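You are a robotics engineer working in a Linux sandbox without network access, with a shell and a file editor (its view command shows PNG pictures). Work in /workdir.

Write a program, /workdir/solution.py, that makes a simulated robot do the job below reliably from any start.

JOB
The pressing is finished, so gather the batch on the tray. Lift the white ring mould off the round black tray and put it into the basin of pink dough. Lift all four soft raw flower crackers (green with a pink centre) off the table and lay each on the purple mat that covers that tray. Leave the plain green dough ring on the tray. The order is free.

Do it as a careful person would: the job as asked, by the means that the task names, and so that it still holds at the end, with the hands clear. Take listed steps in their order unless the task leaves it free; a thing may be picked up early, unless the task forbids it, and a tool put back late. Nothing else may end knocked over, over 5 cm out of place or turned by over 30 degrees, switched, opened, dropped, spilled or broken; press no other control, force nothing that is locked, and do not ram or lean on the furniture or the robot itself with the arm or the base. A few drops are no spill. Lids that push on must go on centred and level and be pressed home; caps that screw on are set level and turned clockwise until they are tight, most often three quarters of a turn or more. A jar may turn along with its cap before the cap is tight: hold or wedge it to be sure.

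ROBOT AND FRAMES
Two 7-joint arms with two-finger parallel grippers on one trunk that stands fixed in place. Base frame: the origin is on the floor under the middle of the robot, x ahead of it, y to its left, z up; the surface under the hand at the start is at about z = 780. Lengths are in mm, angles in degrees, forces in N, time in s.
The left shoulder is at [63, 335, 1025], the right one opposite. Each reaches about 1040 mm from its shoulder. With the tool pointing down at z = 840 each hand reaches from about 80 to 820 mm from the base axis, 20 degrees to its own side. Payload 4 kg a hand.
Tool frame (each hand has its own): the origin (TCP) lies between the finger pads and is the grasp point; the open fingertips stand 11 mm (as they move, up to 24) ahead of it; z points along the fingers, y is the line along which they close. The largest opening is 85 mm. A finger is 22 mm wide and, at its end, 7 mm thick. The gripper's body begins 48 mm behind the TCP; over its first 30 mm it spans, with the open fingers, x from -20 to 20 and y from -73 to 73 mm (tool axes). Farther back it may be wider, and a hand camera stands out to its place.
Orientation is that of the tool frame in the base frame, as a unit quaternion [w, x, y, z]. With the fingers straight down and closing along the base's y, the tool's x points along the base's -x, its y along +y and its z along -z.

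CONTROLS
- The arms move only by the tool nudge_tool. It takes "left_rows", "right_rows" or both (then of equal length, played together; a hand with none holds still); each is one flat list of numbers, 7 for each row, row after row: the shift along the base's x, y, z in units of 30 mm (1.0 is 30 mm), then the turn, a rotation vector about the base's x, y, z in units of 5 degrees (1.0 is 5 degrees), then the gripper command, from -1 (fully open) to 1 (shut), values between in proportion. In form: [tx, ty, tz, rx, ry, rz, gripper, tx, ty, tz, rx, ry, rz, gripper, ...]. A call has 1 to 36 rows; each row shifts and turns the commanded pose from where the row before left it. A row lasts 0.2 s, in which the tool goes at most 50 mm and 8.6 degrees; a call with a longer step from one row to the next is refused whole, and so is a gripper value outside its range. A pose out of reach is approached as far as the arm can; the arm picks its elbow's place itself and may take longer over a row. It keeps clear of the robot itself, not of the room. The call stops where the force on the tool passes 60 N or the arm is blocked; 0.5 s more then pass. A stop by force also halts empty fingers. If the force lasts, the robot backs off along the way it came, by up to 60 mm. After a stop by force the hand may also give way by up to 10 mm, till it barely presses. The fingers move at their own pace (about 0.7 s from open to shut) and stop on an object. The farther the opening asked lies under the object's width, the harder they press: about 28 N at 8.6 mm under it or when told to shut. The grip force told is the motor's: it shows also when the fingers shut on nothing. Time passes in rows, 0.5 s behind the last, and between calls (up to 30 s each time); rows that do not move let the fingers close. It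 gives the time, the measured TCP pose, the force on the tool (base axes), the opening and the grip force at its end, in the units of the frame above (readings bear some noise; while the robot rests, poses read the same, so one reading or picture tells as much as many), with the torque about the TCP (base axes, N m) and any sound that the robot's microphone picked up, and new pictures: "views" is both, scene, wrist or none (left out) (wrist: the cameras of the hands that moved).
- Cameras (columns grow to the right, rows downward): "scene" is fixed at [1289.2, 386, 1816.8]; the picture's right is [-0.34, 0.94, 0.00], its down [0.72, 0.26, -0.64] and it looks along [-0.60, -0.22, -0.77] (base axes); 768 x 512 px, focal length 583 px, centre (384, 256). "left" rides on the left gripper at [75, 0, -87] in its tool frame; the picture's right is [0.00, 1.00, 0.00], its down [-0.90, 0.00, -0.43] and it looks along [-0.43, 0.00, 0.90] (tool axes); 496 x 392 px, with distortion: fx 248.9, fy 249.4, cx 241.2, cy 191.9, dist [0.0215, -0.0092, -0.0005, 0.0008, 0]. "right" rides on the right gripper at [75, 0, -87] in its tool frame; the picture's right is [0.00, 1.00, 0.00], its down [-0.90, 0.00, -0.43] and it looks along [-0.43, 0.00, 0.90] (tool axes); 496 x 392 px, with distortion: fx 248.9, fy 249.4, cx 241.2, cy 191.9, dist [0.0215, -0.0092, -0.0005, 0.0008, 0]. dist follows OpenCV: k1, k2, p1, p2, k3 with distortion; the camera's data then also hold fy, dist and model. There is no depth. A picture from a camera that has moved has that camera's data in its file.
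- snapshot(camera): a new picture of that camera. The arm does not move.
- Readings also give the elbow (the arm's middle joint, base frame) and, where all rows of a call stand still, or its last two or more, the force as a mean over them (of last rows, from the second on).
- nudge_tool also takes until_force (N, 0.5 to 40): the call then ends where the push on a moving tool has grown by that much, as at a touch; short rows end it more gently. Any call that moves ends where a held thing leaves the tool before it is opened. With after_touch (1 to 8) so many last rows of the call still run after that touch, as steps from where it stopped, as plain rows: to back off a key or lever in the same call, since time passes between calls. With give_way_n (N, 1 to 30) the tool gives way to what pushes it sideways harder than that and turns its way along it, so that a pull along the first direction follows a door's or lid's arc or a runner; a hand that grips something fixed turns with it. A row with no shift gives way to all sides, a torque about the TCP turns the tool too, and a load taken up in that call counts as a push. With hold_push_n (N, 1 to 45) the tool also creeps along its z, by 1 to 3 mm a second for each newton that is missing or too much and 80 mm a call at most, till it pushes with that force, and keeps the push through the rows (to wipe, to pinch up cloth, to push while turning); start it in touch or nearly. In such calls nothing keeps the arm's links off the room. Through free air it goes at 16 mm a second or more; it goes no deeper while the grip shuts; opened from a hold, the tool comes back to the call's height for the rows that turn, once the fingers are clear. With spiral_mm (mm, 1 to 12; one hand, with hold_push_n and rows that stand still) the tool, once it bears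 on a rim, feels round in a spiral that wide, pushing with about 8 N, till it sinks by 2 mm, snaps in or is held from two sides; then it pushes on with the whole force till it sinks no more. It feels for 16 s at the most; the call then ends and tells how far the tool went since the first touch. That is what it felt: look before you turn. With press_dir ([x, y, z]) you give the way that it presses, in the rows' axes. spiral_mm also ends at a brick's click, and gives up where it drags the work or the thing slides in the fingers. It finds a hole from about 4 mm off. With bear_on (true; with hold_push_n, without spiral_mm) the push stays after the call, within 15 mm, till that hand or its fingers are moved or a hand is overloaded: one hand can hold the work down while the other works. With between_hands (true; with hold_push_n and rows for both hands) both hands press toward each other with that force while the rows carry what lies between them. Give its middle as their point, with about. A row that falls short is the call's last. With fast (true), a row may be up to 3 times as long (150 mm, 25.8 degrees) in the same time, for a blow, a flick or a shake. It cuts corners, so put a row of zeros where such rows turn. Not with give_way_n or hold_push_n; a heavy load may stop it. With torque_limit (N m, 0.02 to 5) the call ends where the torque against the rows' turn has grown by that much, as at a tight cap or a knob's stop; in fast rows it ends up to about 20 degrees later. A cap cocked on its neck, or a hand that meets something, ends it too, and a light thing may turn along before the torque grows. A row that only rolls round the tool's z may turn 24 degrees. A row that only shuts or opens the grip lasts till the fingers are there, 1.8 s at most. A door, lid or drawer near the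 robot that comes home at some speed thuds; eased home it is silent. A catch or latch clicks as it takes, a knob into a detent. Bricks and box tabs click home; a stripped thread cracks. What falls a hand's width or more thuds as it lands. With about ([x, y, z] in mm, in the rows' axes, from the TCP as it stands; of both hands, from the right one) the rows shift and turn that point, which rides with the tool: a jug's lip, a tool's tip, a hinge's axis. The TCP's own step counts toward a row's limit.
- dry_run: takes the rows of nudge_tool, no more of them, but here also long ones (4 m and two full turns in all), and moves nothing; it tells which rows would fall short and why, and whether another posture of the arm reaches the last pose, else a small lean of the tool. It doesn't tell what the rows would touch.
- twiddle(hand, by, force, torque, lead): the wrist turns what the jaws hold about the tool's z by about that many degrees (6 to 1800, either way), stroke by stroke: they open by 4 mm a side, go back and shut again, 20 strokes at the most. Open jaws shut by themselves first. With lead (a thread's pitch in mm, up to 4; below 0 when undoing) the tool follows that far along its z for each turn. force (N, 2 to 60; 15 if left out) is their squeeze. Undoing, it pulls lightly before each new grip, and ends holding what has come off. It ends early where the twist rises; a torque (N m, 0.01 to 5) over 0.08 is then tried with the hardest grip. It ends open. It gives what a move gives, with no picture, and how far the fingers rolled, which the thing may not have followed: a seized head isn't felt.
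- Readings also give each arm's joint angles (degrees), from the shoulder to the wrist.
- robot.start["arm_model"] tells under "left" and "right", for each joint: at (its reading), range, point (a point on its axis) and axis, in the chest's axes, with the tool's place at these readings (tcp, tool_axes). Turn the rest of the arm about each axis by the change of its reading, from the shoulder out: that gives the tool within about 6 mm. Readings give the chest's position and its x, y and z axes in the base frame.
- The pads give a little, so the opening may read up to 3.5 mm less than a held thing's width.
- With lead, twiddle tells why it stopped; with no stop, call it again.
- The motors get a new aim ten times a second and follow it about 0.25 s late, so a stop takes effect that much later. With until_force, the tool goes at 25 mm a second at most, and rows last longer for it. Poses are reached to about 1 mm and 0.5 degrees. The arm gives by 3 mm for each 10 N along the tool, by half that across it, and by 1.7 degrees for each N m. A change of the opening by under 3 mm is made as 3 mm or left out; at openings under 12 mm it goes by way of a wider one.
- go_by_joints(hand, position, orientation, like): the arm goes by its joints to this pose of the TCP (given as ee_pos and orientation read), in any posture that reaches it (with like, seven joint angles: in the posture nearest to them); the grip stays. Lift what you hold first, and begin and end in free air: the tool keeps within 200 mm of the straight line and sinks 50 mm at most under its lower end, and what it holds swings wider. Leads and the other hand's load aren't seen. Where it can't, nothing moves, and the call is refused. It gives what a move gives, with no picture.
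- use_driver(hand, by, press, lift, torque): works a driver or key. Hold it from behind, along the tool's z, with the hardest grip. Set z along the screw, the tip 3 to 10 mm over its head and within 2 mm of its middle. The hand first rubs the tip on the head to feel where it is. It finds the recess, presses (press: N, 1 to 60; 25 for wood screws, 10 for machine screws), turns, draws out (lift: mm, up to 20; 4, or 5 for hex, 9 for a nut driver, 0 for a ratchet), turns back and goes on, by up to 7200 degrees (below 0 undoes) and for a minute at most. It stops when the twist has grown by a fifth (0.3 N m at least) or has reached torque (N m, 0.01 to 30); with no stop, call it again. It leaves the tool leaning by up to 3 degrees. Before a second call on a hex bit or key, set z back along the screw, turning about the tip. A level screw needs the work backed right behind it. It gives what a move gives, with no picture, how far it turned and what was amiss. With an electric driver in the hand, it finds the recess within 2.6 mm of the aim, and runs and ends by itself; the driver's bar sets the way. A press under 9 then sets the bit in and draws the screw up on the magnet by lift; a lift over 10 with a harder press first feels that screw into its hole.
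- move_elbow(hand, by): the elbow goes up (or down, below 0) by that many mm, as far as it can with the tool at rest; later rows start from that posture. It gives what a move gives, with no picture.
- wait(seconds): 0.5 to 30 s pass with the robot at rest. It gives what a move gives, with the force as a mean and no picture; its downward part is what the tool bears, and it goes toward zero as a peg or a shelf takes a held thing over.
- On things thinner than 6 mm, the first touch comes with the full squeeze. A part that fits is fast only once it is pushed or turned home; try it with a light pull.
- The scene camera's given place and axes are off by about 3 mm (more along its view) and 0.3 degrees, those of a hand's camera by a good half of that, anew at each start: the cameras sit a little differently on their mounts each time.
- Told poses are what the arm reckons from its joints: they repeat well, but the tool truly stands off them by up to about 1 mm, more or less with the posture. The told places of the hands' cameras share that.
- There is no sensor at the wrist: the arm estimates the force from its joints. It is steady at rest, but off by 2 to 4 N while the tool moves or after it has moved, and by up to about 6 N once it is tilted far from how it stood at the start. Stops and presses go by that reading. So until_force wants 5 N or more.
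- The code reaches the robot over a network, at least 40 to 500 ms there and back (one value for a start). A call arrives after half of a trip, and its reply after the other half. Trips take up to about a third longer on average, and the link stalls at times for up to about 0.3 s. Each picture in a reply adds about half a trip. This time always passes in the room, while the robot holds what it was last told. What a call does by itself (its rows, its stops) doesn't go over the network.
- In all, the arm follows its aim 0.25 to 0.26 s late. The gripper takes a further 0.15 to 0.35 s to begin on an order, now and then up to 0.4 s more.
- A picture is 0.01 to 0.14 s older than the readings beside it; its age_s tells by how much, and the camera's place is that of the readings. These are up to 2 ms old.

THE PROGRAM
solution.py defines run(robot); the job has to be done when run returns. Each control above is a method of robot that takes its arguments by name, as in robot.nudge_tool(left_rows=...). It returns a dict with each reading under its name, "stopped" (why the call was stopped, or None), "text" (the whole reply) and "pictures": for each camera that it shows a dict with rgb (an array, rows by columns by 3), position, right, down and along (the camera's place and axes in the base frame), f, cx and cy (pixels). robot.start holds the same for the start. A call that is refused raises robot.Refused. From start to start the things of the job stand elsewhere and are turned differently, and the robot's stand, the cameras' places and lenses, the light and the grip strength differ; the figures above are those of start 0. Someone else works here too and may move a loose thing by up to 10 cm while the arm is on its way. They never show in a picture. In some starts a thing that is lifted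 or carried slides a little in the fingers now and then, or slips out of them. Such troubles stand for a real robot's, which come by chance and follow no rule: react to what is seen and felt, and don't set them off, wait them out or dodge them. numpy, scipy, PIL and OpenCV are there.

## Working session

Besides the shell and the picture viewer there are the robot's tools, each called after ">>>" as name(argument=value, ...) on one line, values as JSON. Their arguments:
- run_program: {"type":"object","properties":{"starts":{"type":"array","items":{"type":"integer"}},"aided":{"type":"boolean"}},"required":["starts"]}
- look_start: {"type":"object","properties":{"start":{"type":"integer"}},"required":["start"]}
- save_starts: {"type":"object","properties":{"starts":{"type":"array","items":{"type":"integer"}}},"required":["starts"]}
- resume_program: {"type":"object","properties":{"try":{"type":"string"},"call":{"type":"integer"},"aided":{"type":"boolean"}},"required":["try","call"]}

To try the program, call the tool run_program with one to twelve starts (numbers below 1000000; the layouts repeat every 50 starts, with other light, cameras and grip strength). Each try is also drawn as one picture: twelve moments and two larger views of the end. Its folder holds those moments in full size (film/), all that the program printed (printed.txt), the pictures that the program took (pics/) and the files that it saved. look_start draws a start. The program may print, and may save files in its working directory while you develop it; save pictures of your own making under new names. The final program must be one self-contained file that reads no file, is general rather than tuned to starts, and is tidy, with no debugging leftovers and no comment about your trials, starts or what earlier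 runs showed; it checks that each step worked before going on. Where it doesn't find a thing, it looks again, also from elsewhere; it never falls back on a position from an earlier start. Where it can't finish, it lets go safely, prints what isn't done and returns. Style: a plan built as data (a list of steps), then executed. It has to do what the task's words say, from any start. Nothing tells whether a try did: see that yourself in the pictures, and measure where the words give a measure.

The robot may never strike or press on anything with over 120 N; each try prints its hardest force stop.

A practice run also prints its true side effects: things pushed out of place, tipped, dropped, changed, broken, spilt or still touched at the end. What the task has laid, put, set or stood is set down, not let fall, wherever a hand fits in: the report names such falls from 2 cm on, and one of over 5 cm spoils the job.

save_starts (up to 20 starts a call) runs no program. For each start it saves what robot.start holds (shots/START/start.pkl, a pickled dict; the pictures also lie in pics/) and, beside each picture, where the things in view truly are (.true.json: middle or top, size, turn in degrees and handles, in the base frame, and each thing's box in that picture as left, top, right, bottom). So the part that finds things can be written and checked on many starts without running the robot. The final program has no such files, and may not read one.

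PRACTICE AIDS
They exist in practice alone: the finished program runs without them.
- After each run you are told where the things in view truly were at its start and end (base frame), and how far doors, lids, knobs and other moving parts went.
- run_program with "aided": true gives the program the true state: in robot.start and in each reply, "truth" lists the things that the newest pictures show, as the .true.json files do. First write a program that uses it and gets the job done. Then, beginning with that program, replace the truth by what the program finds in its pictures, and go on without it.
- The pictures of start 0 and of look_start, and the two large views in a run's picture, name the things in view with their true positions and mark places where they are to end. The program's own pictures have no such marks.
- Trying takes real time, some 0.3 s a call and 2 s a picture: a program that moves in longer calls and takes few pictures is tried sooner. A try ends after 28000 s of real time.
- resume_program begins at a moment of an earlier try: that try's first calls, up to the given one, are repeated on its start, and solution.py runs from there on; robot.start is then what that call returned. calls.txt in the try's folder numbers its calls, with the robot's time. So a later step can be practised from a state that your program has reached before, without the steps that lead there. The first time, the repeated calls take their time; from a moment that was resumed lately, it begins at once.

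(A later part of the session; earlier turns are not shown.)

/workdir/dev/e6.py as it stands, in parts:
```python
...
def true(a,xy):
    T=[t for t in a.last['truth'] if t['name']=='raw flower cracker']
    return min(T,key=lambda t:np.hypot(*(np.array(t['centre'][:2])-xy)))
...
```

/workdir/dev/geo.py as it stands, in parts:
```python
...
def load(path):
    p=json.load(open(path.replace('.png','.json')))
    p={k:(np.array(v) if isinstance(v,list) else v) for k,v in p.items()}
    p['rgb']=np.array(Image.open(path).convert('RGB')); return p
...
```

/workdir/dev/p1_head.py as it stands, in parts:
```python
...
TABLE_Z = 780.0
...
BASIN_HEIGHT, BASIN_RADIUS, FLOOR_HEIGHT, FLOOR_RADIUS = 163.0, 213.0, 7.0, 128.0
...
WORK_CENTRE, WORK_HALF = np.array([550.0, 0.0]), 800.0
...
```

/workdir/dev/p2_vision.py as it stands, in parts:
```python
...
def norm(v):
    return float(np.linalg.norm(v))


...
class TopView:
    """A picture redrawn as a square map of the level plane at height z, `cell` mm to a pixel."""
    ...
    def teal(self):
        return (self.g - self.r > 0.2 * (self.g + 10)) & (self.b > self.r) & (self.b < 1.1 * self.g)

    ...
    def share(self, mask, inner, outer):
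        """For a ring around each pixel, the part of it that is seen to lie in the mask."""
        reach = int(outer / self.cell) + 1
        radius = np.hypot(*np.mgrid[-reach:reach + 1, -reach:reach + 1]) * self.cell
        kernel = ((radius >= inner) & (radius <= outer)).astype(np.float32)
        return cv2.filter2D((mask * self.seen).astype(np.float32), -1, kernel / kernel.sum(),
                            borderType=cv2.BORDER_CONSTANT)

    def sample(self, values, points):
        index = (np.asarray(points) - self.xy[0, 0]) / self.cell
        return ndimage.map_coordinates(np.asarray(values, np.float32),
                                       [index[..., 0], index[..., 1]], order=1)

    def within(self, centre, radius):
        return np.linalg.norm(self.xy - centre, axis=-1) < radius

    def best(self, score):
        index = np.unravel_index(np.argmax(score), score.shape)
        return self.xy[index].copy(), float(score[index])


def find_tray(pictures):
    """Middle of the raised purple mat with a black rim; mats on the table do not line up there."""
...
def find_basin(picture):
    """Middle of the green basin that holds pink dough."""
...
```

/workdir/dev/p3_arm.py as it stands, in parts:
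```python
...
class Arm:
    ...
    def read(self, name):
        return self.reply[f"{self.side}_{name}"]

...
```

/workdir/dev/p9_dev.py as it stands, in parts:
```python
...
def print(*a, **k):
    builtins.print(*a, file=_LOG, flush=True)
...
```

```bash
cd /workdir; cat dev/p4_job.py; cat dev/p9_dev.py; cat mk.sh final.sh
```

```text
# ---------------------------------------------------------------- the job

def spread_spots(tray, taken, count):
    """Places near the tray's middle for `count` crackers, as far from each other and the taken ones as can be."""
    grid = np.mgrid[-100:101:5, -100:101:5].reshape(2, -1).T
    grid = tray + grid[np.linalg.norm(grid, axis=1) <= SPOT_RADIUS]
    best_room, best = -1.0, None
    for turn in range(0, 360, 15):
        spots = list(tray + SPOT_RADIUS * heading(turn + 72.0 * np.arange(count)))
        for index in list(range(count)) * 8:
            others = np.array(taken + spots[:index] + spots[index + 1:]).reshape(-1, 2)
            crowding = (np.linalg.norm(grid[:, None] - others, axis=2) / 100 + 0.01) ** -8.0
            spots[index] = grid[np.argmin(crowding.sum(1))]
        room = min([norm(a - b) for i, a in enumerate(spots) for b in taken + spots[:i]], default=0.0)
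        if room > best_room:
            best_room, best = room, spots
    return best


def finger_room(xy, yaw, reach, rounds):
    """Least gap between the green rounds and fingers that stand `reach` to either side of xy."""
    fingers = [xy + side * reach * heading(yaw + 90) for side in (-1, 1)]
    return min([norm(finger - other) - CRACKER_RADIUS for finger in fingers for other in rounds], default=99.0)


class Job:
    """What is known of the things, and the moves that handle them."""

    def __init__(self, robot):
        self.robot = robot
        self.left, self.right = Arm(robot, "left"), Arm(robot, "right")
        self.tray = self.basin = self.ring = self.spot = self.origin = None
        self.mould_in_basin = False
        self.on_tray, self.laid, self.strays, self.on_table = [], [], [], []
        self.places_tried, self.grips_tried = [], []
        self.setbacks = 0

    # ---- looking

    @property
    def view_yaw(self):
        """The side from which the hands look; it changes with every setback."""
        return (190.0, 130.0, 250.0)[self.setbacks % 3]

    def scene(self):
        return self.robot.snapshot(camera="scene")["pictures"]["scene"]

    def survey(self):
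        pictures = [self.scene()]
        if self.setbacks:
            pictures.append(self.right.look_over(WORK_CENTRE - [100, 0], REST_Z, self.view_yaw))
            self.right.rest()
            pictures.append(self.left.look_over(WORK_CENTRE + [0, 330], REST_Z, self.view_yaw))
            self.left.rest()
        else:
            pictures += [self.robot.start["pictures"][side] for side in ("left", "right")]
        self.tray = find_tray(pictures)
        self.basin = next((xy for xy in map(find_basin, pictures) if xy is not None), None)
        if not self.surveyed():
            raise Trouble("the tray or the basin is not to be seen")

    def surveyed(self):
        return self.tray is not None and self.basin is not None

    def look_at_tray(self, arm):
        picture = arm.look_over(self.tray, yaw=self.view_yaw)
        tray = find_tray([picture])
        if tray is None:
            tray = find_tray([picture, self.scene()])
        if tray is None:
            raise Trouble("the tray is not to be seen")
        tray = self.tray = tray if norm(tray - self.tray) > 18 else self.tray
        self.on_tray = [xy for xy in find_rounds(picture, tray, 280, MAT_Z + CRACKER_HEIGHT) if norm(xy - tray) < MAT_RADIUS + 5]
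        if not self.on_tray:
            raise Trouble("the green ring is not to be seen")
        ring = min(self.on_tray, key=lambda xy: 0 if self.ring is None else norm(xy - tray - self.ring))
        self.ring = ring - tray
        crackers = [xy for xy in self.on_tray if xy is not ring]
        self.laid = [xy for xy in crackers if norm(xy - tray) < LAID_RADIUS]
        self.strays = [xy for xy in crackers if norm(xy - tray) >= LAID_RADIUS]
        self.note("tray")
        return picture

    def table_crackers(self, picture, least=0.65):
        found = []
        for xy in find_rounds(picture, SHOULDER["right"], REACH + 60, TABLE_Z + CRACKER_HEIGHT, least):
            eye = picture["position"]
            over_tray = xy + (eye[:2] - xy) * MAT_HEIGHT / (eye[2] - TABLE_Z - CRACKER_HEIGHT)
            if norm(over_tray - self.tray) > MAT_RADIUS and norm(xy - SHOULDER["right"]) < REACH:
                found.append(xy)
        return found

    def look_at_table(self):
        """Find the crackers on the table with the hand's camera, led by the scene camera."""
        guesses = self.on_table or self.table_crackers(self.scene()) or [REST["right"]]
        beside_tray = self.tray + (TRAY_RADIUS + 60) * heading(bearing(REST["right"] - self.tray))
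        for place in [np.mean(guesses, 0), *guesses, beside_tray]:
            self.on_table = self.table_crackers(self.right.look_over(place, yaw=self.view_yaw))
            if self.on_table:
                return
        if not self.strays:
            self.on_table = self.table_crackers(self.right.picture, least=0.25)[:1]

    def look_into_basin(self):
        """Find the basin anew, a free spot in it, and whether the mould is there."""
        arm = self.left
        out = self.basin - SHOULDER["left"]
        view = Pose(*(self.basin - 30 * out / norm(out)), REST_Z - 20, bearing(out) + 180, lean=-25.0)
        arm.go(arm.pose.but(z=max(arm.pose.z, OVER_RIM_Z)), view, look=True)
        basin = find_basin(arm.picture)
        if basin is None:
            raise Trouble("the basin is not to be seen")
        self.basin = basin
        self.spot = find_bare_floor(arm.picture, basin)
        self.mould_in_basin = white_loop_in(arm.picture, basin)
        self.note("basin")

    def note(self, *tags):
        pass

    # ---- the mould

    def locate_mould(self):
        """The mould's middle and the height of what it lies on: the mat or else the table."""
        picture = self.look_at_tray(self.left)
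        way = bearing(self.basin - self.tray)
        for turn in (0, 60, -60, None):
            on_mat = *find_mould(picture, self.tray, TRAY_RADIUS, MAT_Z + MOULD_HEIGHT), MAT_Z
            on_table = *find_mould(picture, self.tray, 500, TABLE_Z + MOULD_HEIGHT), TABLE_Z
            xy, score, surface = max(on_mat, on_table, key=lambda found: found[1])
            self.note("mould?", on_mat, on_table)
            if score > MOULD_FIT and norm(xy - self.basin) > BASIN_RADIUS:
                return xy, surface
            if turn is not None:
                picture = self.left.look_over(self.tray + (TRAY_RADIUS + 60) * heading(way + turn), yaw=self.view_yaw)
        raise Trouble("the mould is not to be seen")

    def mould_near(self, xy, half, surface):
        xy, score = find_mould(self.left.picture, xy, half, surface + MOULD_HEIGHT, 1.0)
        self.note("mould", xy, score)
        if score < MOULD_FIT:
            raise Trouble("the mould is no longer where it was")
        return xy

    def check_mould_held(self):
        self.note("width", self.left.read("width"))
        if not 2.0 < self.left.read("width") < 10.0:
            raise Trouble("the mould is not between the fingers")

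    def take_mould(self, side, basin_yaw):
        """Pinch the mould's wall on this side of the hand, well above the mat, and lift it."""
        arm = self.left
        xy, surface = self.locate_mould()
        arm.look_over(xy, MAT_Z + 130)
        xy = self.mould_near(xy, 130, surface)
        low = surface + 8.5

        def grip_at(xy, yaw):
            return Pose(*(xy + side * MOULD_RADIUS * heading(yaw + 90)), low, yaw, lean=-12.0, opening=34.0)

        def cost(yaw):
            wall = grip_at(xy, yaw).xy
            room = finger_room(wall, yaw, 24, self.on_tray)
            if surface < MAT_Z:
                room = min(norm(wall - self.tray) - TRAY_RADIUS - 50, norm(wall - self.basin) - BASIN_RADIUS - 70)
            return max(0, 25 - room) + 0.02 * abs(yaw - basin_yaw)

        for yaw in sorted(YAWS, key=cost):
            if arm.reaches(grip_at(xy, yaw).but(z=arm.pose.z), grip_at(xy, yaw)):
                break
        else:
            raise Trouble("the mould is out of reach")
        arm.go(grip_at(xy, yaw).but(z=arm.pose.z), grip_at(xy, yaw).but(z=low + 26), step=30, look=True)
        xy = self.mould_near(xy, 30, surface)
        grip = grip_at(xy, yaw)
        raised = grip.but(z=low + 35, opening=0.0)
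        arm.go(*[raised] * 3, look=True)
        undisturbed = arm.picture
        for higher in (0.0, 2.5) * 4:
            arm.go(*[grip.but(z=low + higher + 18)] * 3)
            if arm.feel_down(18, force=8.0):
                raise Trouble("a finger came down on something")
            arm.load = "mould"
            arm.go(*arm.jaw_path(14.0), *[arm.pose.but(opening=0.0)] * 4)
            self.check_mould_held()
            arm.go(raised, raised, step=10, look=True)
            self.check_mould_held()
            self.note("area", mat_change(undisturbed, arm.picture, xy))
            if surface < MAT_Z or mat_change(undisturbed, arm.picture, xy) < 0.13:
                return
            arm.go(raised.but(z=low + higher + 2), step=8)
            arm.go(*[arm.pose.but(opening=grip.opening)] * 4)
            arm.load = None
        raise Trouble("the mat clings to the mould")

    def set_down_mould(self):
        arm = self.left
        if arm.read("width") > 2.0 and not arm.feel_down(arm.pose.z - TABLE_Z):
            raise Trouble("the mould found nothing to rest on")
        self.note("touch", arm.pose.z, arm.read("wrist_force"), arm.read("width"))
        arm.go(*[arm.pose.but(opening=26.0)] * 4)
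        arm.load = None
        arm.go(arm.pose.but(z=arm.pose.z + 40), step=10)

    def move_mould(self):
        arm = self.left
        self.look_into_basin()
        if self.mould_in_basin:
            return
        yaw = arm.pose.yaw
        side = 1 if (self.basin - self.spot) @ heading(yaw + 90) > 0 else -1
        offset = side * MOULD_RADIUS * heading(yaw + 90)
        seen_at = find_basin(self.scene())
        self.take_mould(side, yaw)
        for lean in (12.0, 16.0, 20.0, 25.0, 30.0):
            over = Pose(*(self.basin + offset), OVER_RIM_Z, yaw, lean=-lean, opening=0.0)
            inside = over.but(self.spot + offset, z=TABLE_Z + 75)
            if arm.in_range(over, inside):
                break
        else:
            raise Trouble("the basin is out of reach")
        towards = (arm.pose.xy - self.basin) / norm(arm.pose.xy - self.basin)
        arm.go(arm.pose.but(z=max(arm.pose.z, MAT_Z + 40)),
               over.but(self.basin + towards * (BASIN_RADIUS + 110), lean=arm.pose.lean), over, step=40)
        self.check_mould_held()
        now_at = find_basin(self.scene())
        self.note("over", lean, seen_at, now_at)
        if seen_at is not None and now_at is not None and norm(now_at - seen_at) > 25:
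            self.basin, inside = self.basin + now_at - seen_at, inside.but(inside.xy + now_at - seen_at)
            arm.go(over.but(self.basin + offset))
        arm.go(inside, step=25)
        self.check_mould_held()
        self.set_down_mould()
        arm.go(arm.pose.but(self.basin, z=OVER_RIM_Z))
        self.look_into_basin()
        arm.rest()

    # ---- the crackers

    def outline_near(self, xy, surface):
        outline = find_outline(self.right.picture, xy, surface + CRACKER_HEIGHT)
        if outline is None:
            raise Trouble("the cracker is no longer where it was")
        return outline

    def push_from_shoulder(self, xy):
        """With the back of a finger, slide a cracker that lies too close to the shoulder away; gives its new place."""
        arm = self.right
        out = bearing(xy - SHOULDER["right"])
        side = 1 if out < 0 else -1
        behind = Pose(*(xy - heading(out) * (CRACKER_RADIUS + 17)), TABLE_Z + 12, out + 180 + 88 * side, -22.0 * side, opening=0.0)
        route = [behind.but(xy, z=arm.pose.z), behind.but(z=TABLE_Z + 35), behind]
        if not arm.reaches(*route):
            raise Trouble("the cracker is out of reach")
        arm.go(*route, step=20)
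        if not arm.feel_down(16):
            raise Trouble("the fingers did not find the table")
        self.note("push", arm.pose.z, xy)
        low = arm.pose.but(z=arm.pose.z + 0.8)
        end = SHOULDER["right"] + heading(out) * (NEAREST + 6 - CRACKER_RADIUS)
        back = low.but(end - 15 * heading(out))
        arm.go(low, low.but(end), back, back.but(z=TABLE_Z + 30), step=6)
        self.note("pushed")
        return end + heading(out) * CRACKER_RADIUS

    def draw_from_tray(self, xy):
        """With the fingertips on top, slide a cracker out from the tray's rim; gives its new place."""
        arm = self.right
        angle = bearing(xy - self.tray)
        grip = self.tray + heading(angle) * max(norm(xy - self.tray), TRAY_RADIUS + 28)
        way = heading(max(angle, -110)) * (TRAY_RADIUS + 90 - norm(xy - self.tray))
        above = Pose(*grip, MAT_Z + 20, YAWS[0] + (angle - YAWS[0]) % 180, opening=0.0)
        route = [above.but(z=arm.pose.z), above]
        if not arm.reaches(*route, above.but(grip + way, z=TABLE_Z)):
            raise Trouble("the cracker is out of reach")
        arm.go(*route, step=30)
        arm.feel_down(above.z - TABLE_Z - 5)
        self.note("draw", arm.pose.z, xy - self.tray)
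        foot = above.but(grip + heading(angle) * (arm.pose.z - TABLE_Z - 5), z=TABLE_Z + 5)
        end = foot.but(foot.xy + way)
        arm.go(foot, end, end.but(z=TABLE_Z + 30), step=6)
        self.note("pushed")
        return xy + way

    def make_room(self, xy):
        """Slide a cracker away from where no hand fits round it."""
        if norm(xy - self.tray) < TRAY_RADIUS + 80:
            return self.draw_from_tray(xy)
        if norm(xy - SHOULDER["right"]) < NEAREST:
            return self.push_from_shoulder(xy)
        raise Trouble("the cracker is out of reach")

    def choose_grip(self, outline, surface, others):
        """The best yaw for the jaws and the side of the finger that comes down first, if any is in reach."""
        arm = self.right
        earlier = [(yaw, side) for xy, yaw, side in self.grips_tried if norm(xy - outline.middle) < 30]

        def cost(grip):
            yaw, side = grip
            width, middle = outline.span(yaw)
            across = heading(yaw + 90)
            hand = middle + np.array([75 * across, -75 * across, -45 * heading(yaw), 15 * heading(yaw)])
            rim_gap = min((np.linalg.norm(hand - self.tray, axis=1) - TRAY_RADIUS) * (1 if surface < MAT_Z else -1))
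            repeats = sum(side == old_side and abs(yaw - old_yaw) < 25 for old_yaw, old_side in earlier)
            return (width + max(0, 8 - finger_room(middle + 4 * side * across, yaw, 50, others))
                    + 3 * max(0, 25 - rim_gap) + 6 * repeats + 0.005 * abs(yaw - arm.pose.yaw))

        grips = sorted(((yaw, side) for yaw in YAWS for side in (1, -1)), key=cost)
        worst = cost(grips[0]) + 2 + 5 * (self.tries_at(outline.middle) > 1)
        for yaw, side in grips:
            low = Pose(*outline.middle, surface, yaw)
            if cost((yaw, side)) < worst and arm.reaches(low.but(z=arm.pose.z), low.but(roll=-4.0 * side), low):
                self.grips_tried.append((outline.middle, yaw, side))
                return yaw, side
        return None

    def plan_grip(self, xy, surface, others):
        """Look at the cracker from close by, making room round it if need be; gives its outline and the grip."""
        if surface < MAT_Z and norm(xy - self.tray) < TRAY_RADIUS + 45:
            xy = self.make_room(xy)
        for may_push in (surface < MAT_Z, False):
            self.right.look_over(xy, surface + 80)
            outline = self.outline_near(xy, surface)
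            grip = self.choose_grip(outline, surface, others)
            if grip is not None:
                return outline, grip
            if not may_push:
                raise Trouble("the cracker is out of reach")
            xy = self.make_room(outline.middle)

    def take_cracker(self, xy, surface, others):
        """Squeeze the cracker's rim from two sides with the fingertips on the surface."""
        arm = self.right
        outline, (yaw, side) = self.plan_grip(xy, surface, others)
        low = Pose(*outline.middle, surface + 25, yaw)
        arm.go(low.but(z=arm.pose.z), low, step=20, look=True)
        width, middle = self.outline_near(outline.middle, surface).span(yaw)
        across = heading(yaw + 90)
        tilted = low.but(roll=-4.0 * side)
        arm.go(tilted.with_fingertip(side, [*(middle + side * across * (width / 2 + 4.5)), surface + 9]))
        touched = arm.feel_down(15)
        felt = arm.pose.fingertip(side)[2] - 0.5
        self.note("felt", side, felt, bool(arm.reply["stopped"]), arm.read("wrist_force")[2], width, yaw, arm.read("joint angles"))
        if not touched or abs(felt - surface) > 3:
            raise Trouble("the finger did not come down on the bare surface")
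        rim = [*(middle + side * across * (width / 2 - 8)), felt + 0.3]
        level = low.with_fingertip(side, rim).but(z=felt - (0.8 if surface < MAT_Z else -0.3))
        arm.load, self.origin = "cracker", (middle, surface)
        arm.go(tilted.with_fingertip(side, rim), *tilted.with_fingertip(side, rim).blend(level, 3), step=3)
        self.note("level")
        arm.go(*arm.jaw_path(CRACKER_GRIP), look=True)
        self.check_cracker_held()

    def dough_in_jaws(self):
        """How green the places are where a held cracker shows: at its near end and at either fingertip."""
        pose = self.right.pose
        view = TopView(self.right.picture, pose.xy, 60, pose.z + 1, 1.0, blur=1.0)
        along, across = ((view.xy - pose.xy) @ heading([pose.yaw, pose.yaw + 90]).T).transpose(2, 0, 1)
        end = view.green[(np.abs(along + 34) < 7) & (np.abs(across) < 15)].mean()
        tips = {side: view.green[(np.abs(along + 18) < 14) & (np.abs(side * across - pose.opening / 2 + 5) < 3.5)].mean()
                for side in (-1, 1)}
        self.note("jaws", end, tips[-1], tips[1])
        return end, tips

    def check_cracker_held(self):
        end, tips = self.dough_in_jaws()
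        if end < 0.5 or min(tips.values()) < 0.25:
            raise Trouble("the cracker does not lie flat between the fingers")

    def fingers_on_dough(self):
        return [side for side, share in self.dough_in_jaws()[1].items() if share > 0.5]

    def carry_cracker(self, spot):
        arm = self.right
        peeled, lifted = arm.pose.but(z=arm.pose.z + 18), arm.pose.but(z=CARRY_Z)

        def cost(yaw):
            room_to_strip = arm.in_range(*[Pose(*spot, MAT_Z, yaw, roll) for roll in (-STRIP_ROLL - 3, STRIP_ROLL + 3)])
            return max(0, 25 - finger_room(spot, yaw, 70, self.on_tray)) + 0.1 * abs(yaw - lifted.yaw) + 99 * (not room_to_strip)

        for path in (path_through(arm.pose, [peeled], 6) + path_through(peeled, [lifted], 16),
                     [lifted.but(spot, yaw=min(YAWS, key=cost))]):
            arm.go(*path, step=35, look=True)
            self.check_cracker_held()

    def set_down_cracker(self, surface):
        """Lower the cracker, open, and free the finger that the raw dough clings to."""
        arm = self.right
        arm.feel_down(arm.pose.z - surface - 2.5, force=6.0)
        self.note("down")
        arm.go(*arm.jaw_path(OPEN), look=True)
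        self.note("open")
        outline = find_outline(arm.picture, arm.pose.xy, surface + CRACKER_HEIGHT)
        for _ in range(TRIES):
            if outline is None:
                arm.load = None
                return
            self.strip(outline.middle, surface)
            outline = self.clinging(outline.middle, surface)
        if outline is not None:
            raise Trouble("the cracker will not come off the finger")

    def strip(self, middle, surface):
        """Hold the cracker's middle down with the free finger and draw the caught one out of its rim."""
        arm = self.right
        across = (middle - arm.pose.xy) @ heading(arm.pose.yaw + 90)
        side = 1 if across > 0 else -1
        opening = np.clip(OPEN / 2 - abs(across), 24.0, 40.0)
        self.note("strip", across, opening)
        caught = np.array([*arm.pose.fingertip(side)[:2], surface + 12])
        level = arm.pose.with_fingertip(side, caught)
        swings = [level.but(roll=-roll * side).with_fingertip(side, caught) for roll in np.arange(STRIP_ROLL, 0, -2)]
        tilted = next(filter(arm.in_range, swings), swings[-1])
        swing = [pose.with_fingertip(side, caught) for pose in level.blend(tilted, 4) + arm.jaw_path(opening, tilted)]
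        pressed = level.but(opening=opening).with_fingertip(side, caught).but(z=surface + 7.5)
        arm.go(*swing, *swing[-1].blend(pressed, 6), step=12)
        self.note("pressed")
        drawn = pressed.but(roll=12.0 * side, opening=OPEN)
        drawn = drawn if arm.in_range(drawn.with_fingertip(-side, pressed.fingertip(-side))) else drawn.but(roll=0.0)
        arm.go(*[pose.with_fingertip(-side, pressed.fingertip(-side)) for pose in pressed.blend(drawn, 12)])
        self.note("drawn")

    def clinging(self, middle, surface):
        """Raise the hand by stages; gives the cracker's outline if it comes along, else None."""
        arm = self.right
        near, z = (middle + arm.pose.xy) / 2, surface + CRACKER_HEIGHT
        arm.go(arm.pose.but(z=arm.pose.z + 6), arm.pose.but(z=surface + 22, roll=0.0), step=6, look=True)
        before = find_outline(arm.picture, near, z)
        arm.go(arm.pose.but(z=surface + 48), step=7, look=True)
        after = find_outline(arm.picture, near, z)
        self.note("raised", None if before is None or after is None else np.round([norm(after.middle - before.middle), norm(before.middle - middle)], 1))
        if before is None or after is not None and norm(after.middle - before.middle) < 4:
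            return None
        arm.go(arm.pose.but(z=surface + 8), step=7, look=True)
        return find_outline(arm.picture, before.middle, z) or before

    def give_up_cracker(self):
        """After a slip: if the cracker still hangs on, lay it flat on the mat or where it came from."""
        arm = self.right
        arm.go(arm.pose, look=True)
        if self.fingers_on_dough():
            xy, surface = (arm.pose.xy, MAT_Z) if norm(arm.pose.xy - self.tray) < LAID_RADIUS else self.origin
            arm.go(arm.pose.but(xy), step=25, look=True)
            sides = self.fingers_on_dough()
            if sides:
                trail = 0.5 * (arm.pose.z - surface - 15) * sum(sides) * heading(arm.pose.yaw + 90)
                arm.go(arm.pose.but(xy + trail, z=min(arm.pose.z, surface + 20)), step=8)
                self.set_down_cracker(surface)
        arm.load = None

    def tries_at(self, xy):
        return sum(norm(xy - other) < 30 for other in self.places_tried)

    def awkwardness(self, xy):
        """Sort key: crackers that were tried in vain or that lie cramped go last; otherwise the nearest go first."""
        cramped = norm(xy - SHOULDER["right"]) < NEAREST or norm(xy - self.tray) < TRAY_RADIUS + 45
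        return max(1, self.tries_at(xy)), cramped, norm(xy - self.tray)

    def move_cracker(self):
        self.look_at_table()
        if not self.on_table + self.strays:
            raise Trouble("no further cracker is to be seen")
        xy = min(self.on_table or self.strays, key=self.awkwardness)
        self.places_tried.append(xy)
        others = [other for other in self.on_table or self.on_tray if other is not xy]
        self.on_tray = [other for other in self.on_tray if other is not xy]
        spots = spread_spots(self.tray, self.on_tray, CRACKERS - len(self.laid))
        self.take_cracker(xy, TABLE_Z if self.on_table else MAT_Z, others)
        self.carry_cracker(max(spots, key=lambda spot: norm(spot - xy)))
        self.set_down_cracker(MAT_Z)
        self.look_at_tray(self.right)

    # ---- the hands

    def rest_arms(self):
        self.left.rest()
        self.right.rest()

    def arms_at_rest(self):
        return all(norm(arm.pose.xy - REST[arm.side]) < 10 and arm.pose.yaw == 180 and not arm.load
                   for arm in (self.left, self.right))

    def let_go(self):
        if self.left.load:
            self.set_down_mould()
        if self.right.load:
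            self.give_up_cracker()

    def take_stock(self):
        if self.tray is not None:
            self.look_at_tray(self.right)

    def recover(self):
        """After a setback: set down what is still held, see how the tray stands, and clear the view."""
        self.setbacks += 1
        for action in [self.let_go] * TRIES + [self.rest_arms, self.take_stock, self.right.rest]:
            try:
                action()
            except (Trouble, self.robot.Refused) as trouble:
                print(f"Setback while recovering: {trouble}")


# ---------------------------------------------------------------- the plan

Step = namedtuple("Step", "goal action check")


def make_plan(job):
    return [
        Step("the arms are ready", job.rest_arms, job.arms_at_rest),
        Step("the tray and the basin are found", job.survey, job.surveyed),
        Step("the mould lies in the basin", job.move_mould, lambda: job.mould_in_basin),
        Step("the green ring is found", lambda: job.look_at_tray(job.right), lambda: job.ring is not None),
        *[Step(f"cracker {count} lies on the mat", job.move_cracker, lambda count=count: len(job.laid) >= count)
          for count in range(1, CRACKERS + 1)],
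        Step("the hands are clear", job.rest_arms, job.arms_at_rest),
    ]


def carry_out(step, job):
    """Try a step until its check holds; tells whether it did."""
    for _ in range(TRIES):
        if step.check():
            break
        try:
            step.action()
        except (Trouble, job.robot.Refused) as trouble:
            print(f"Setback before {step.goal}: {trouble}")
            job.recover()
    return step.check()


def run(robot):
    job = Job(robot)
    plan = make_plan(job)
    for index, step in enumerate(plan):
        if not carry_out(step, job):
            print("Not done:", "; ".join(later.goal for later in plan[index:] if not later.check()))
            return


import builtins, random
_LOG = open("log.txt", "w")
np.set_printoptions(precision=1, suppress=True)
def print(*a, **k):
    builtins.print(*a, file=_LOG, flush=True)
def _fmt(x):
    if isinstance(x, tuple): return "(" + " ".join(map(_fmt, x)) + ")"
    return "%.2f" % x if isinstance(x, float) else str(x)
def _note(self, tag, *more):
    arm = max((self.left, self.right), key=lambda a: a.reply["time_s"])
    truth = arm.reply.get("truth", [])
    if tag in ("pressed", "drawn") and "truth" in self.robot.start: truth = self.robot.snapshot(camera="right").get("truth", [])
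    m = arm.measured()
    s = "  %-8s t %.0f " % (tag, arm.reply["time_s"]) + " ".join(map(_fmt, more))
    def tr(name): return [t for t in truth if t["name"] == name]
    if tag == "tray":
        s += " %s laid %d on %s" % (self.tray, len(self.laid), np.round(np.array(self.on_tray) - self.tray).tolist())
        if tr("round footed tray"): s += " | err %s" % (self.tray - tr("round footed tray")[0]["centre"][:2])
    elif tag == "basin":
        s += " %s spot %s in %s" % (self.basin, self.spot - self.basin, self.mould_in_basin)
        if tr("ring mould"): s += " | mould %s" % tr("ring mould")[0]["centre"]
    elif tag in ("mould", "mould?", "touch", "width", "over", "area"):
        if tag == "area": s += " mats %s" % sorted(x["top_z"] for x in tr("net mat") if x["centre"][2] > 800)
        if tr("ring mould"): s += " | mould %s" % tr("ring mould")[0]["centre"]
    elif tag != "felt":
        s += " ; w %.1f gf %.1f Fz %.1f tipz %.1f" % (arm.read("width"), arm.read("gripper_force"), arm.read("wrist_force")[2], m.z)
        T = tr("raw flower cracker")
        if T:
            t = min(T, key=lambda t: norm(np.array(t["centre"]) - np.array(m[:3]))); d = np.array(t["centre"][:2]) - m.xy
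            s += " | z %.0f top %.0f rel %.1f d %.0f %.0f" % (t["centre"][2], t["top_z"], t["centre"][2] - m.z, d @ heading(m.yaw), d @ heading(m.yaw + 90)) + " r %.0f" % norm(np.array(t["centre"][:2]) - self.tray)
    print(s)
Job.note = _note
cd /workdir; cat dev/p1_head.py dev/p2_vision.py dev/p3_arm.py dev/p4_job.py $@ > solution.py; python3 -c "import ast;ast.parse(open('solution.py').read())"
cd /workdir; sh mk.sh; python3 - <<'P'
import re
s=open('solution.py').read()
s=s.replace('''    def note(self, *tags):
        pass

''','')
s=re.sub(r'(?m)^ *self\.note\(.*\n','',s)
assert 'note' not in s
open('solution.py','w').write(s); compile(s,'s','exec')
P
```

```bash
cd /workdir; ls shots | head -5; ls shots/106 shots/106/pics; cat shots/106/pics/*scene*.true.json | head -80; cat dev/geo.py; cat dev/t_vis.py; cat dev/mont.py; cat dev/last.sh; cat dev/rep2.sh
```

```text
0
1
10
100
101
shots/106:
pics
start.pkl

shots/106/pics:
000_left.json
000_left.png
000_left.true.json
000_right.json
000_right.png
000_right.true.json
000_scene.json
000_scene.png
000_scene.true.json
{"time_s": 0.0, "things": [{"name": "ring mould", "centre": [540.0, -31.0, 844.0], "size": [98.0, 96.0, 18.0], "yaw": -5.0, "tilt": 0, "foot_top_z": [835.0, 853.0], "box": [336, 296, 385, 335]}, {"name": "pink dough basin", "centre": [784.0, 500.0, 863.0], "size": [428.0, 428.0, 166.0], "yaw": -90.0, "tilt": 0, "foot_top_z": [780.0, 946.0], "box": [511, 162, 722, 307]}, {"name": "raw flower cracker", "centre": [352.0, -285.0, 784.0], "corners": [[382.0, -305.0, 781.0], [375.0, -247.0, 781.0], [313.0, -269.0, 785.0], [321.0, -310.0, 782.0]], "top_z": 792.0, "box": [178, 340, 227, 377]}, {"name": "round tray top", "top": [449.0, 58.0, 832.0], "size": [260.0, 260.0], "yaw": -90.0}, {"name": "raw flower cracker",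 "centre": [361.0, -399.0, 784.0], "corners": [[404.0, -380.0, 785.0], [359.0, -361.0, 784.0], [330.0, -402.0, 784.0], [382.0, -441.0, 784.0]], "top_z": 793.0, "box": [127, 379, 179, 423]}, {"name": "raw flower cracker", "centre": [485.0, -256.0, 785.0], "corners": [[520.0, -251.0, 781.0], [480.0, -220.0, 784.0], [440.0, -258.0, 784.0], [479.0, -300.0, 784.0]], "top_z": 792.0, "box": [225, 369, 276, 410]}, {"name": "raw flower cracker", "centre": [500.0, -399.0, 784.0], "corners": [[531.0, -430.0, 784.0], [527.0, -370.0, 784.0], [464.0, -380.0, 781.0], [472.0, -432.0, 784.0]], "top_z": 793.0, "box": [163, 418, 220, 467]}, {"name": "net mat", "centre": [440.0, 53.0, 836.0], "corners": [[637.0, 34.0, 835.0], [458.0, 249.0, 835.0], [247.0, 89.0, 835.0], [404.0, -141.0, 835.0]], "top_z": 839.0, "own_corners": [[300.0, 193.0, 835.0], [302.0, -85.0, 835.0], [562.0, -101.0, 837.0], [579.0, 192.0, 835.0]], "lies_open": 1.0, "box": [263, 225, 447, 342]}, {"name": "net mat", "centre": [448.0, 58.0, 834.0], "corners": [[645.0, 80.0, 834.0], [426.0, 255.0, 834.0], [251.0, 36.0, 834.0], [471.0, -140.0, 834.0]], "top_z": 836.0, "own_corners": [[318.0, 207.0, 834.0], [296.0, -74.0, 834.0], [578.0, -92.0, 834.0], [583.0, 204.0, 834.0]], "lies_open": 1.0, "box": [271, 226, 452, 345]}, {"name": "net mat", "centre": [453.0, 62.0, 833.0], "corners": [[619.0, -56.0, 833.0], [585.0, 216.0, 833.0], [297.0, 195.0, 833.0], [320.0, -94.0, 833.0]], "top_z": 833.0, "own_corners": [[311.0, 208.0, 833.0], [320.0, -94.0, 833.0], [595.0, -84.0, 833.0], [585.0, 216.0, 833.0]], "lies_open": 1.0, "box": [294, 225, 457, 349]}, {"name": "round footed tray", "centre": [449.0, 58.0, 806.0], "size": [419.0, 419.0, 52.0], "yaw": -90.0, "tilt": 0, "foot_top_z": [780.0, 832.0], "box": [260, 224, 458, 353]}, {"name":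 "green dough ring", "centre": [436.0, 192.0, 839.0], "corners": [[476.0, 166.0, 839.0], [454.0, 225.0, 837.0], [401.0, 202.0, 840.0], [430.0, 147.0, 837.0]], "top_z": 845.0, "box": [379, 236, 417, 262]}]}import numpy as np, cv2, json
from PIL import Image
def load(path):
    p=json.load(open(path.replace('.png','.json')))
    p={k:(np.array(v) if isinstance(v,list) else v) for k,v in p.items()}
    p['rgb']=np.array(Image.open(path).convert('RGB')); return p
def project(pic,P):
    d=np.asarray(P,float)-pic['position']
    z=d@pic['along']; z=np.where(z<1,np.nan,z)
    x=d@pic['right']/z; y=d@pic['down']/z
    if 'dist' in pic:
        k1,k2,p1,p2,k3=pic['dist']; r2=x*x+y*y
        k=1+k1*r2+k2*r2**2+k3*r2**3
        x,y=x*k+2*p1*x*y+p2*(r2+2*x*x), y*k+p1*(r2+2*y*y)+2*p2*x*y
        x=np.where(r2>3,np.nan,x)
    return np.stack([pic['cx']+pic['f']*x,pic['cy']+pic.get('fy',pic['f'])*y],-1)
def ortho(pic,c,half,z,res):
    n=int(2*half/res)
    a=(np.arange(n)-(n-1)/2)*res
    X,Y=np.meshgrid(c[0]+a,c[1]+a,indexing='ij')
    uv=np.nan_to_num(project(pic,np.stack([X,Y,np.full_like(X,z)],-1)),nan=-10).astype(np.float32)
    return cv2.remap(pic['rgb'],uv[...,0],uv[...,1],cv2.INTER_LINEAR)
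import sys,json,pickle,time
exec(open('dev/p1_head.py').read()+open('dev/p2_vision.py').read())
np.set_printoptions(precision=0,suppress=True)
for s in range(20):
    d=pickle.load(open(f'shots/{s}/start.pkl','rb')); P=d['pictures']
    T=[t for c in P for t in json.load(open(f'shots/{s}/pics/000_{c}.true.json'))['things']]
    g=lambda n:np.array([t for t in T if t['name']==n][0]['centre'][:2])
    e=lambda a,n:None if a is None else a-g(n)
    t0=time.time()
    tr=find_tray(list(P.values())); tr1=find_tray([P['scene']])
    b=find_basin([P['scene']])
    m,ms=find_mould(list(P.values()),tr,200,MAT_Z+MOULD_HEIGHT)
    R=[len(find_rounds(P[c],WORK_CENTRE,WORK_HALF,786)) for c in ('scene','right')]
    print(s,e(tr,'round footed tray'),e(tr1,'round footed tray'),'| B',e(b,'pink dough basin'),'| M',m-g('ring mould'),'%.2f'%ms,R,'%.1f'%(time.time()-t0))
import sys
from PIL import Image, ImageDraw
def mont(files,out,cols=3,scale=1.0):
    ims=[Image.open(f).convert('RGB') for f in files]
    ims=[i.resize((int(i.width*scale),int(i.height*scale)),Image.LANCZOS) for i in ims]
    w=max(i.width for i in ims);h=max(i.height for i in ims)
    W=Image.new('RGB',(w*cols,h*((len(ims)+cols-1)//cols)))
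    for k,i in enumerate(ims):
        ImageDraw.Draw(i).text((4,4),'/'.join(files[k].split('/')[-3::2]),fill=(255,255,0))
        W.paste(i,((k%cols)*w,(k//cols)*h))
    W.save(out)
if __name__=='__main__': mont(sys.argv[4:],sys.argv[1],int(sys.argv[2]),float(sys.argv[3]))
# usage: last.sh run n_from n_to out cols scale : montage of right pictures by index from the list
python3 dev/mont.py $4 $5 $6 $(ls runs/$1/pics/*_right.png | sed -n "$2,$3p")
for d in runs/$1_*; do echo "== $d"; grep -v "^  jaws\|^  down\|^  open\|^  pressed\|^  drawn\|^  level\|^  strip\|^  raised\|^  tray \|^  felt\|emulated slip\|^  mould\|^  width\|^  area\|^  over\|^  touch\|^  basin" $d/log.txt | cut -c1-170 | sed 's/\.0//g; s/Setback before//; s/lies on the mat//; s/; w.*|//; s/EMULATED drop at \[[^]]*\]/DROP/; s/, 78[45]\]/]/g' | uniq -c | cut -c6-; done
```

```bash
cd /workdir; python3 dev/mont.py v/a.png 2 1.0 shots/106/pics/000_scene.png shots/6/pics/000_scene.png shots/156/pics/000_scene.png shots/206/pics/000_scene.png
cat > dev/t_col.py <<'E'
import sys,json,pickle,time,os
exec(open('dev/p1_head.py').read()+open('dev/p2_vision.py').read())
np.set_printoptions(precision=0,suppress=True)
from multiprocessing import Pool
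def one(s):
    d=pickle.load(open(f'shots/{s}/start.pkl','rb')); P=d['pictures']
    T=[t for c in P for t in json.load(open(f'shots/{s}/pics/000_{c}.true.json'))['things']]
    g=lambda n:np.array([t for t in T if t['name']==n][0]['centre'][:2])
    B=g('pink dough basin')
    v=TopView(P['scene'],B,240,TABLE_Z+BASIN_HEIGHT,2)
    rim=v.within(B,BASIN_RADIUS-4)&~v.within(B,BASIN_RADIUS-14)&v.seen
    b=find_basin(P['scene'])
    out=dict(s=s,rim=[np.median(c[rim]) for c in (v.r,v.g,v.b)],teal=v.teal[rim].mean(),err=None if b is None else norm(b-B),
      bg=np.percentile((v.b/v.g)[rim],[5,50,95]),rg=np.percentile((v.r/v.g)[rim],[5,50,95]))
    tr=find_tray(list(P.values())); out['tray']=None if tr is None else norm(tr-g('round footed tray'))
    tr=find_tray([P['scene']]); out['tray1']=None if tr is None else norm(tr-g('round footed tray'))
    return out
if __name__=='__main__':
    S=sorted(int(x) for x in os.listdir('shots'))
    with Pool(4) as p: R=p.map(one,S)
    R.sort(key=lambda r:r['bg'][1])
    for r in R[:8]+R[-14:]:
        print(r['s'],np.array(r['rim']),'teal %.2f'%r['teal'],r['err'],np.round(r['bg']*100),np.round(r['rg']*100))
    print('basin miss',[r['s'] for r in R if r['err'] is None or r['err']>15])
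    print('tray miss',[(r['s'],r['tray']) for r in R if r['tray'] is None or r['tray']>12])
    print('tray1 miss',[(r['s'],r['tray1']) for r in R if r['tray1'] is None or r['tray1']>12])
E
nproc; time python3 dev/t_col.py
```

```text
2
103 [56. 99. 80.] teal 0.93 5.0 [77. 81. 88.] [48. 57. 82.]
116 [50. 86. 69.] teal 0.83 12.041594578792296 [76. 81. 95.] [51. 62. 98.]
109 [57. 87. 70.] teal 0.67 10.198039027185569 [ 71.  82. 117.] [ 51.  64. 143.]
154 [ 55. 102.  83.] teal 0.96 4.47213595499958 [74. 82. 88.] [47. 56. 76.]
19 [59. 99. 81.] teal 0.95 7.211102550927978 [78. 83. 87.] [54. 62. 76.]
165 [ 70. 110.  90.] teal 0.84 8.246211251235321 [77. 83. 90.] [52. 65. 94.]
100 [ 66. 113.  94.] teal 0.96 2.8284271247461903 [81. 83. 87.] [45. 57. 74.]
1 [53. 94. 78.] teal 0.86 6.082762530298219 [79. 84. 91.] [48. 59. 96.]
218 [ 56. 101.  94.] teal 0.96 6.0 [89. 93. 99.] [42. 54. 77.]
269 [ 58. 106.  99.] teal 0.93 6.0 [90. 93. 97.] [44. 56. 81.]
12 [ 95. 137. 127.] teal 0.76 9.433981132056603 [85. 93. 98.] [47. 70. 90.]
104 [ 87. 124. 123.] teal 0.70 12.165525060596439 [ 87.  94. 135.] [ 50.  64. 130.]
150 [51. 92. 85.] teal 0.90 6.324555320336759 [ 89.  94. 100.] [37. 54. 95.]
211 [ 55. 108. 101.] teal 0.97 5.656854249492381 [90. 94. 99.] [39. 50. 72.]
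14 [ 61. 108. 102.] teal 0.92 2.0 [ 88.  94. 100.] [47. 57. 83.]
113 [ 79. 109. 104.] teal 0.64 12.649110640673518 [ 89.  94. 136.] [ 48.  70. 118.]
164 [ 60. 117. 108.] teal 0.97 4.47213595499958 [ 87.  94. 101.] [43. 52. 76.]
268 [ 55. 104.  98.] teal 0.93 6.082762530298219 [ 90.  94. 101.] [43. 54. 82.]
118 [ 61. 106. 101.] teal 0.77 10.0 [ 92.  95. 106.] [ 39.  56. 121.]
216 [ 58. 119. 114.] teal 0.97 0.0 [92. 95. 99.] [41. 48. 73.]
153 [ 74. 104. 103.] teal 0.68 12.165525060596439 [ 91.  95. 130.] [ 48.  69. 119.]
156 [ 63. 110. 105.] teal 0.91 4.47213595499958 [ 92.  96. 102.] [47. 57. 83.]
basin miss [256, 6, 262, 253, 208, 267, 166, 158, 209, 106, 167]
tray miss [(167, 12.529964086141668)]
tray1 miss [(116, 15.132745950421556), (165, 19.4164878389476), (100, 12.041594578792296), (169, 16.278820596099706), (163, 23.600847442411894), (108, 16.278820596099706), (250, 17.69180601295413), (161, 19.313207915827967), (210, 13.152946437965905), (212, 12.529964086141668), (160, 14.317821063276353), (253, 21.095023109728988), (208, 33.24154027718932), (107, 14.866068747318506), (11, 16.401219466856727), (110, 13.152946437965905), (207, 12.529964086141668), (101, 16.278820596099706), (4, 14.317821063276353), (251, 13.892443989449804), (159, 17.69180601295413), (266, 12.529964086141668), (267, 23.259406699226016), (18, 18.788294228055936), (15, 17.46424919657298), (166, 19.924858845171276), (263, 14.866068747318506), (106, 21.470910553583888), (167, 18.027756377319946), (217, 14.866068747318506), (114, 13.601470508735444), (17, 14.866068747318506), (258, 16.278820596099706), (12, 15.652475842498529), (104, 22.561028345356956), (14, 16.278820596099706), (268, 16.278820596099706), (216, 29.068883707497267), (156, 16.64331697709324)]/workdir/dev/t_col.py:14: RuntimeWarning: divide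 by zero encountered in divide
  bg=np.percentile((v.b/v.g)[rim],[5,50,95]),rg=np.percentile((v.r/v.g)[rim],[5,50,95]))
/workdir/dev/t_col.py:14: RuntimeWarning: invalid value encountered in divide
  bg=np.percentile((v.b/v.g)[rim],[5,50,95]),rg=np.percentile((v.r/v.g)[rim],[5,50,95]))
/workdir/dev/t_col.py:14: RuntimeWarning: divide by zero encountered in divide
  bg=np.percentile((v.b/v.g)[rim],[5,50,95]),rg=np.percentile((v.r/v.g)[rim],[5,50,95]))
/workdir/dev/t_col.py:14: RuntimeWarning: invalid value encountered in divide
  bg=np.percentile((v.b/v.g)[rim],[5,50,95]),rg=np.percentile((v.r/v.g)[rim],[5,50,95]))
/workdir/dev/t_col.py:14: RuntimeWarning: divide by zero encountered in divide
  bg=np.percentile((v.b/v.g)[rim],[5,50,95]),rg=np.percentile((v.r/v.g)[rim],[5,50,95]))
/workdir/dev/t_col.py:14: RuntimeWarning: invalid value encountered in divide
  bg=np.percentile((v.b/v.g)[rim],[5,50,95]),rg=np.percentile((v.r/v.g)[rim],[5,50,95]))
/workdir/dev/t_col.py:14: RuntimeWarning: divide by zero encountered in divide
  bg=np.percentile((v.b/v.g)[rim],[5,50,95]),rg=np.percentile((v.r/v.g)[rim],[5,50,95]))
/workdir/dev/t_col.py:14: RuntimeWarning: invalid value encountered in divide
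  bg=np.percentile((v.b/v.g)[rim],[5,50,95]),rg=np.percentile((v.r/v.g)[rim],[5,50,95]))

real	0m14.143s
user	0m24.320s
sys	0m2.286s
```

View /workdir/v/a.png

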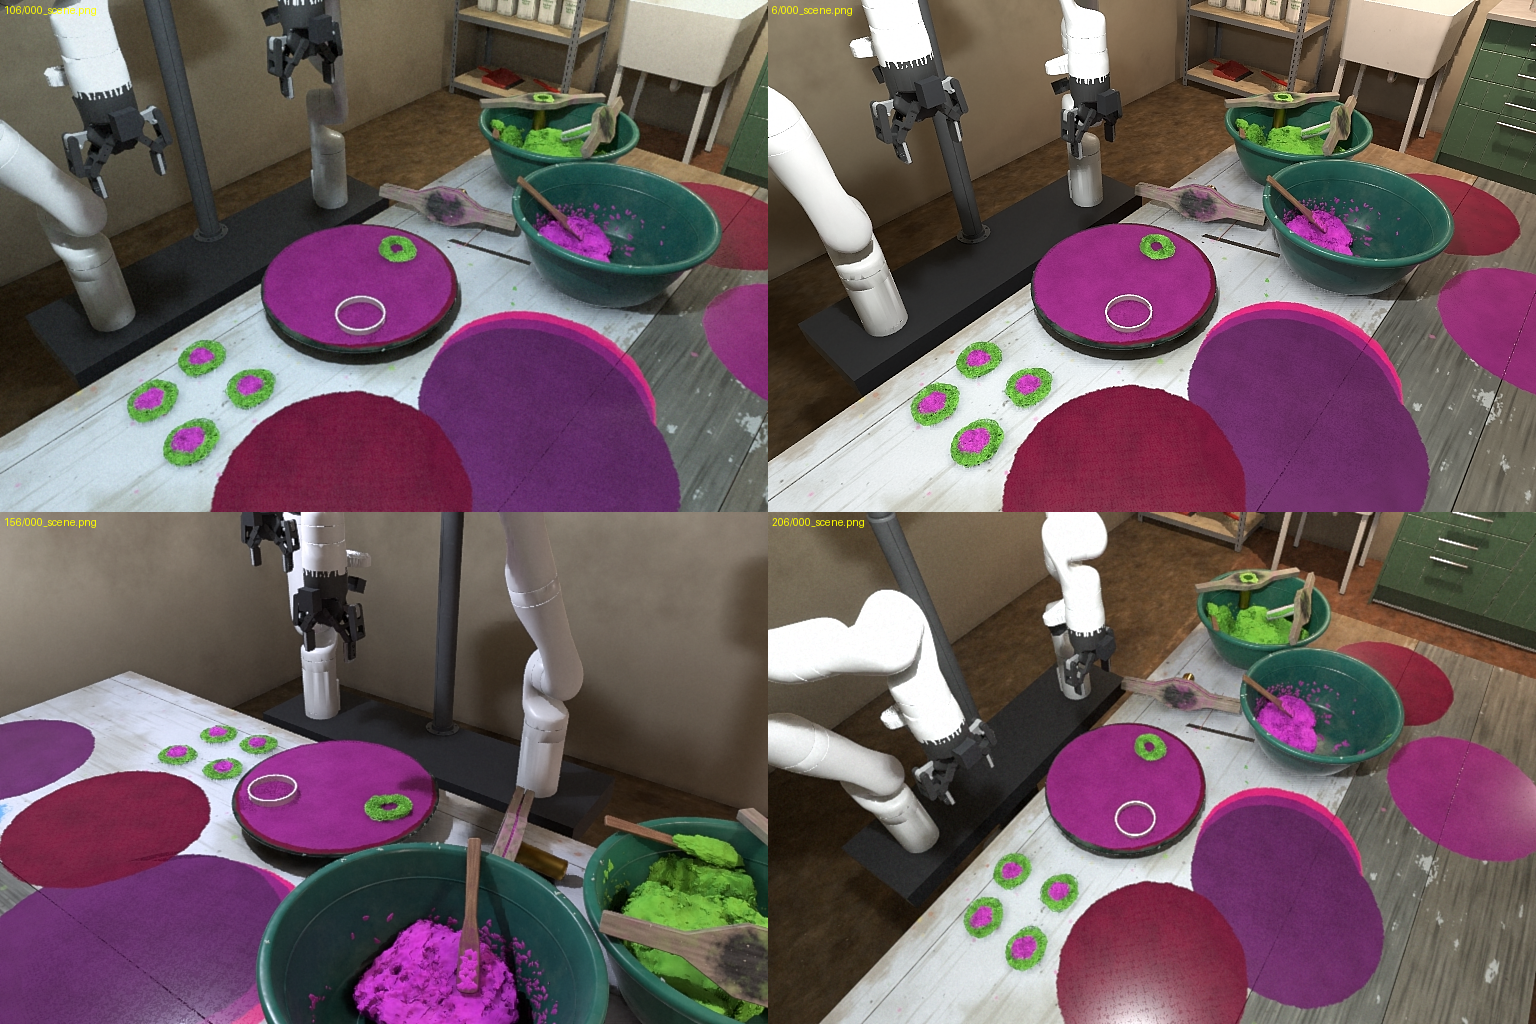

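```bash
cd /workdir; cat > dev/t_bas.py <<'E'
import sys,json,pickle,time,os
exec(open('dev/p1_head.py').read()+open('dev/p2_vision.py').read())
np.set_printoptions(precision=0,suppress=True)
from PIL import Image
ims=[]
for s in [256, 6, 262, 253, 208, 267, 166, 158, 209, 106, 167,156]:
    d=pickle.load(open(f'shots/{s}/start.pkl','rb')); P=d['pictures']; picture=P['scene']
    T=[t for c in P for t in json.load(open(f'shots/{s}/pics/000_{c}.true.json'))['things']]
    B=np.array([t for t in T if t['name']=='pink dough basin'][0]['centre'][:2])
    view = TopView(picture, WORK_CENTRE, WORK_HALF, TABLE_Z + BASIN_HEIGHT, 4)
    a,b=view.share(view.teal, BASIN_RADIUS - 16, BASIN_RADIUS - 2),view.share(view.teal, BASIN_RADIUS + 2, BASIN_RADIUS + 16)
    seen = view.share(view.seen, BASIN_RADIUS - 16, BASIN_RADIUS + 16)
    dough = view.share(view.pink * 1.0 - view.green, 0, BASIN_RADIUS - 10)
    centre, score = view.best((a-b) / np.maximum(seen, 0.6) * (dough > 0.03))
    print(s,centre-B,'%.2f'%score,['%.2f'%view.sample(x,centre[None])[0] for x in (a,b,seen,dough)],['%.2f'%view.sample(x,B[None])[0] for x in (a,b,seen,dough)],picture['position'])
    v=TopView(picture,B,320,TABLE_Z+BASIN_HEIGHT,2)
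    im=np.dstack([v.r,v.g,v.b]).astype(np.uint8).copy()
    cv2.circle(im,(160,160),int(BASIN_RADIUS/2),(255,255,0),1)
    ims.append(im)
Image.fromarray(np.vstack([np.hstack(ims[i:i+4]) for i in (0,4,8)])).save('v/a.png')
E
python3 dev/t_bas.py
```

```text
256 [ -6. -20.] 0.78 ['0.92', '0.14', '1.00', '0.18'] ['0.39', '0.42', '1.00', '0.17'] [ 811. -544. 1850.]
6 [  2. -20.] 0.67 ['0.90', '0.23', '1.00', '0.14'] ['0.54', '0.48', '1.00', '0.13'] [1072. -618. 1654.]
262 [  0. -16.] 0.71 ['0.95', '0.24', '1.00', '0.16'] ['0.69', '0.45', '1.00', '0.16'] [1020. -571. 1708.]
253 [15. -8.] 0.79 ['0.92', '0.19', '0.92', '0.22'] ['0.73', '0.40', '0.93', '0.22'] [1483.  -26. 1581.]
208 [-16.   2.] 0.67 ['0.96', '0.29', '1.00', '0.21'] ['0.73', '0.36', '1.00', '0.21'] [1151. -467. 1738.]
267 [-3.  8.] 0.47 ['0.97', '0.50', '1.00', '0.13'] ['0.94', '0.51', '1.00', '0.13'] [1187. -565. 1563.]
166 [16. -4.] 0.79 ['0.91', '0.19', '0.91', '0.24'] ['0.73', '0.38', '0.93', '0.24'] [1441.    6. 1639.]
158 [ -4. -18.] 0.52 ['0.96', '0.44', '1.00', '0.06'] ['0.65', '0.51', '1.00', '0.06'] [ 650. -826. 1603.]
209 [-13.  -2.] 0.46 ['0.95', '0.48', '1.00', '0.06'] ['0.73', '0.47', '1.00', '0.06'] [ 660. -831. 1590.]
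106 [-6. 16.] 0.44 ['0.97', '0.53', '1.00', '0.14'] ['0.92', '0.56', '1.00', '0.14'] [1140. -596. 1624.]
167 [  9. -20.] 0.54 ['0.96', '0.42', '1.00', '0.11'] ['0.66', '0.54', '1.00', '0.10'] [1011. -654. 1616.]
156 [-2.  4.] 0.85 ['0.64', '0.07', '0.68', '0.21'] ['0.63', '0.08', '0.68', '0.21'] [1282.  800. 1553.]
```

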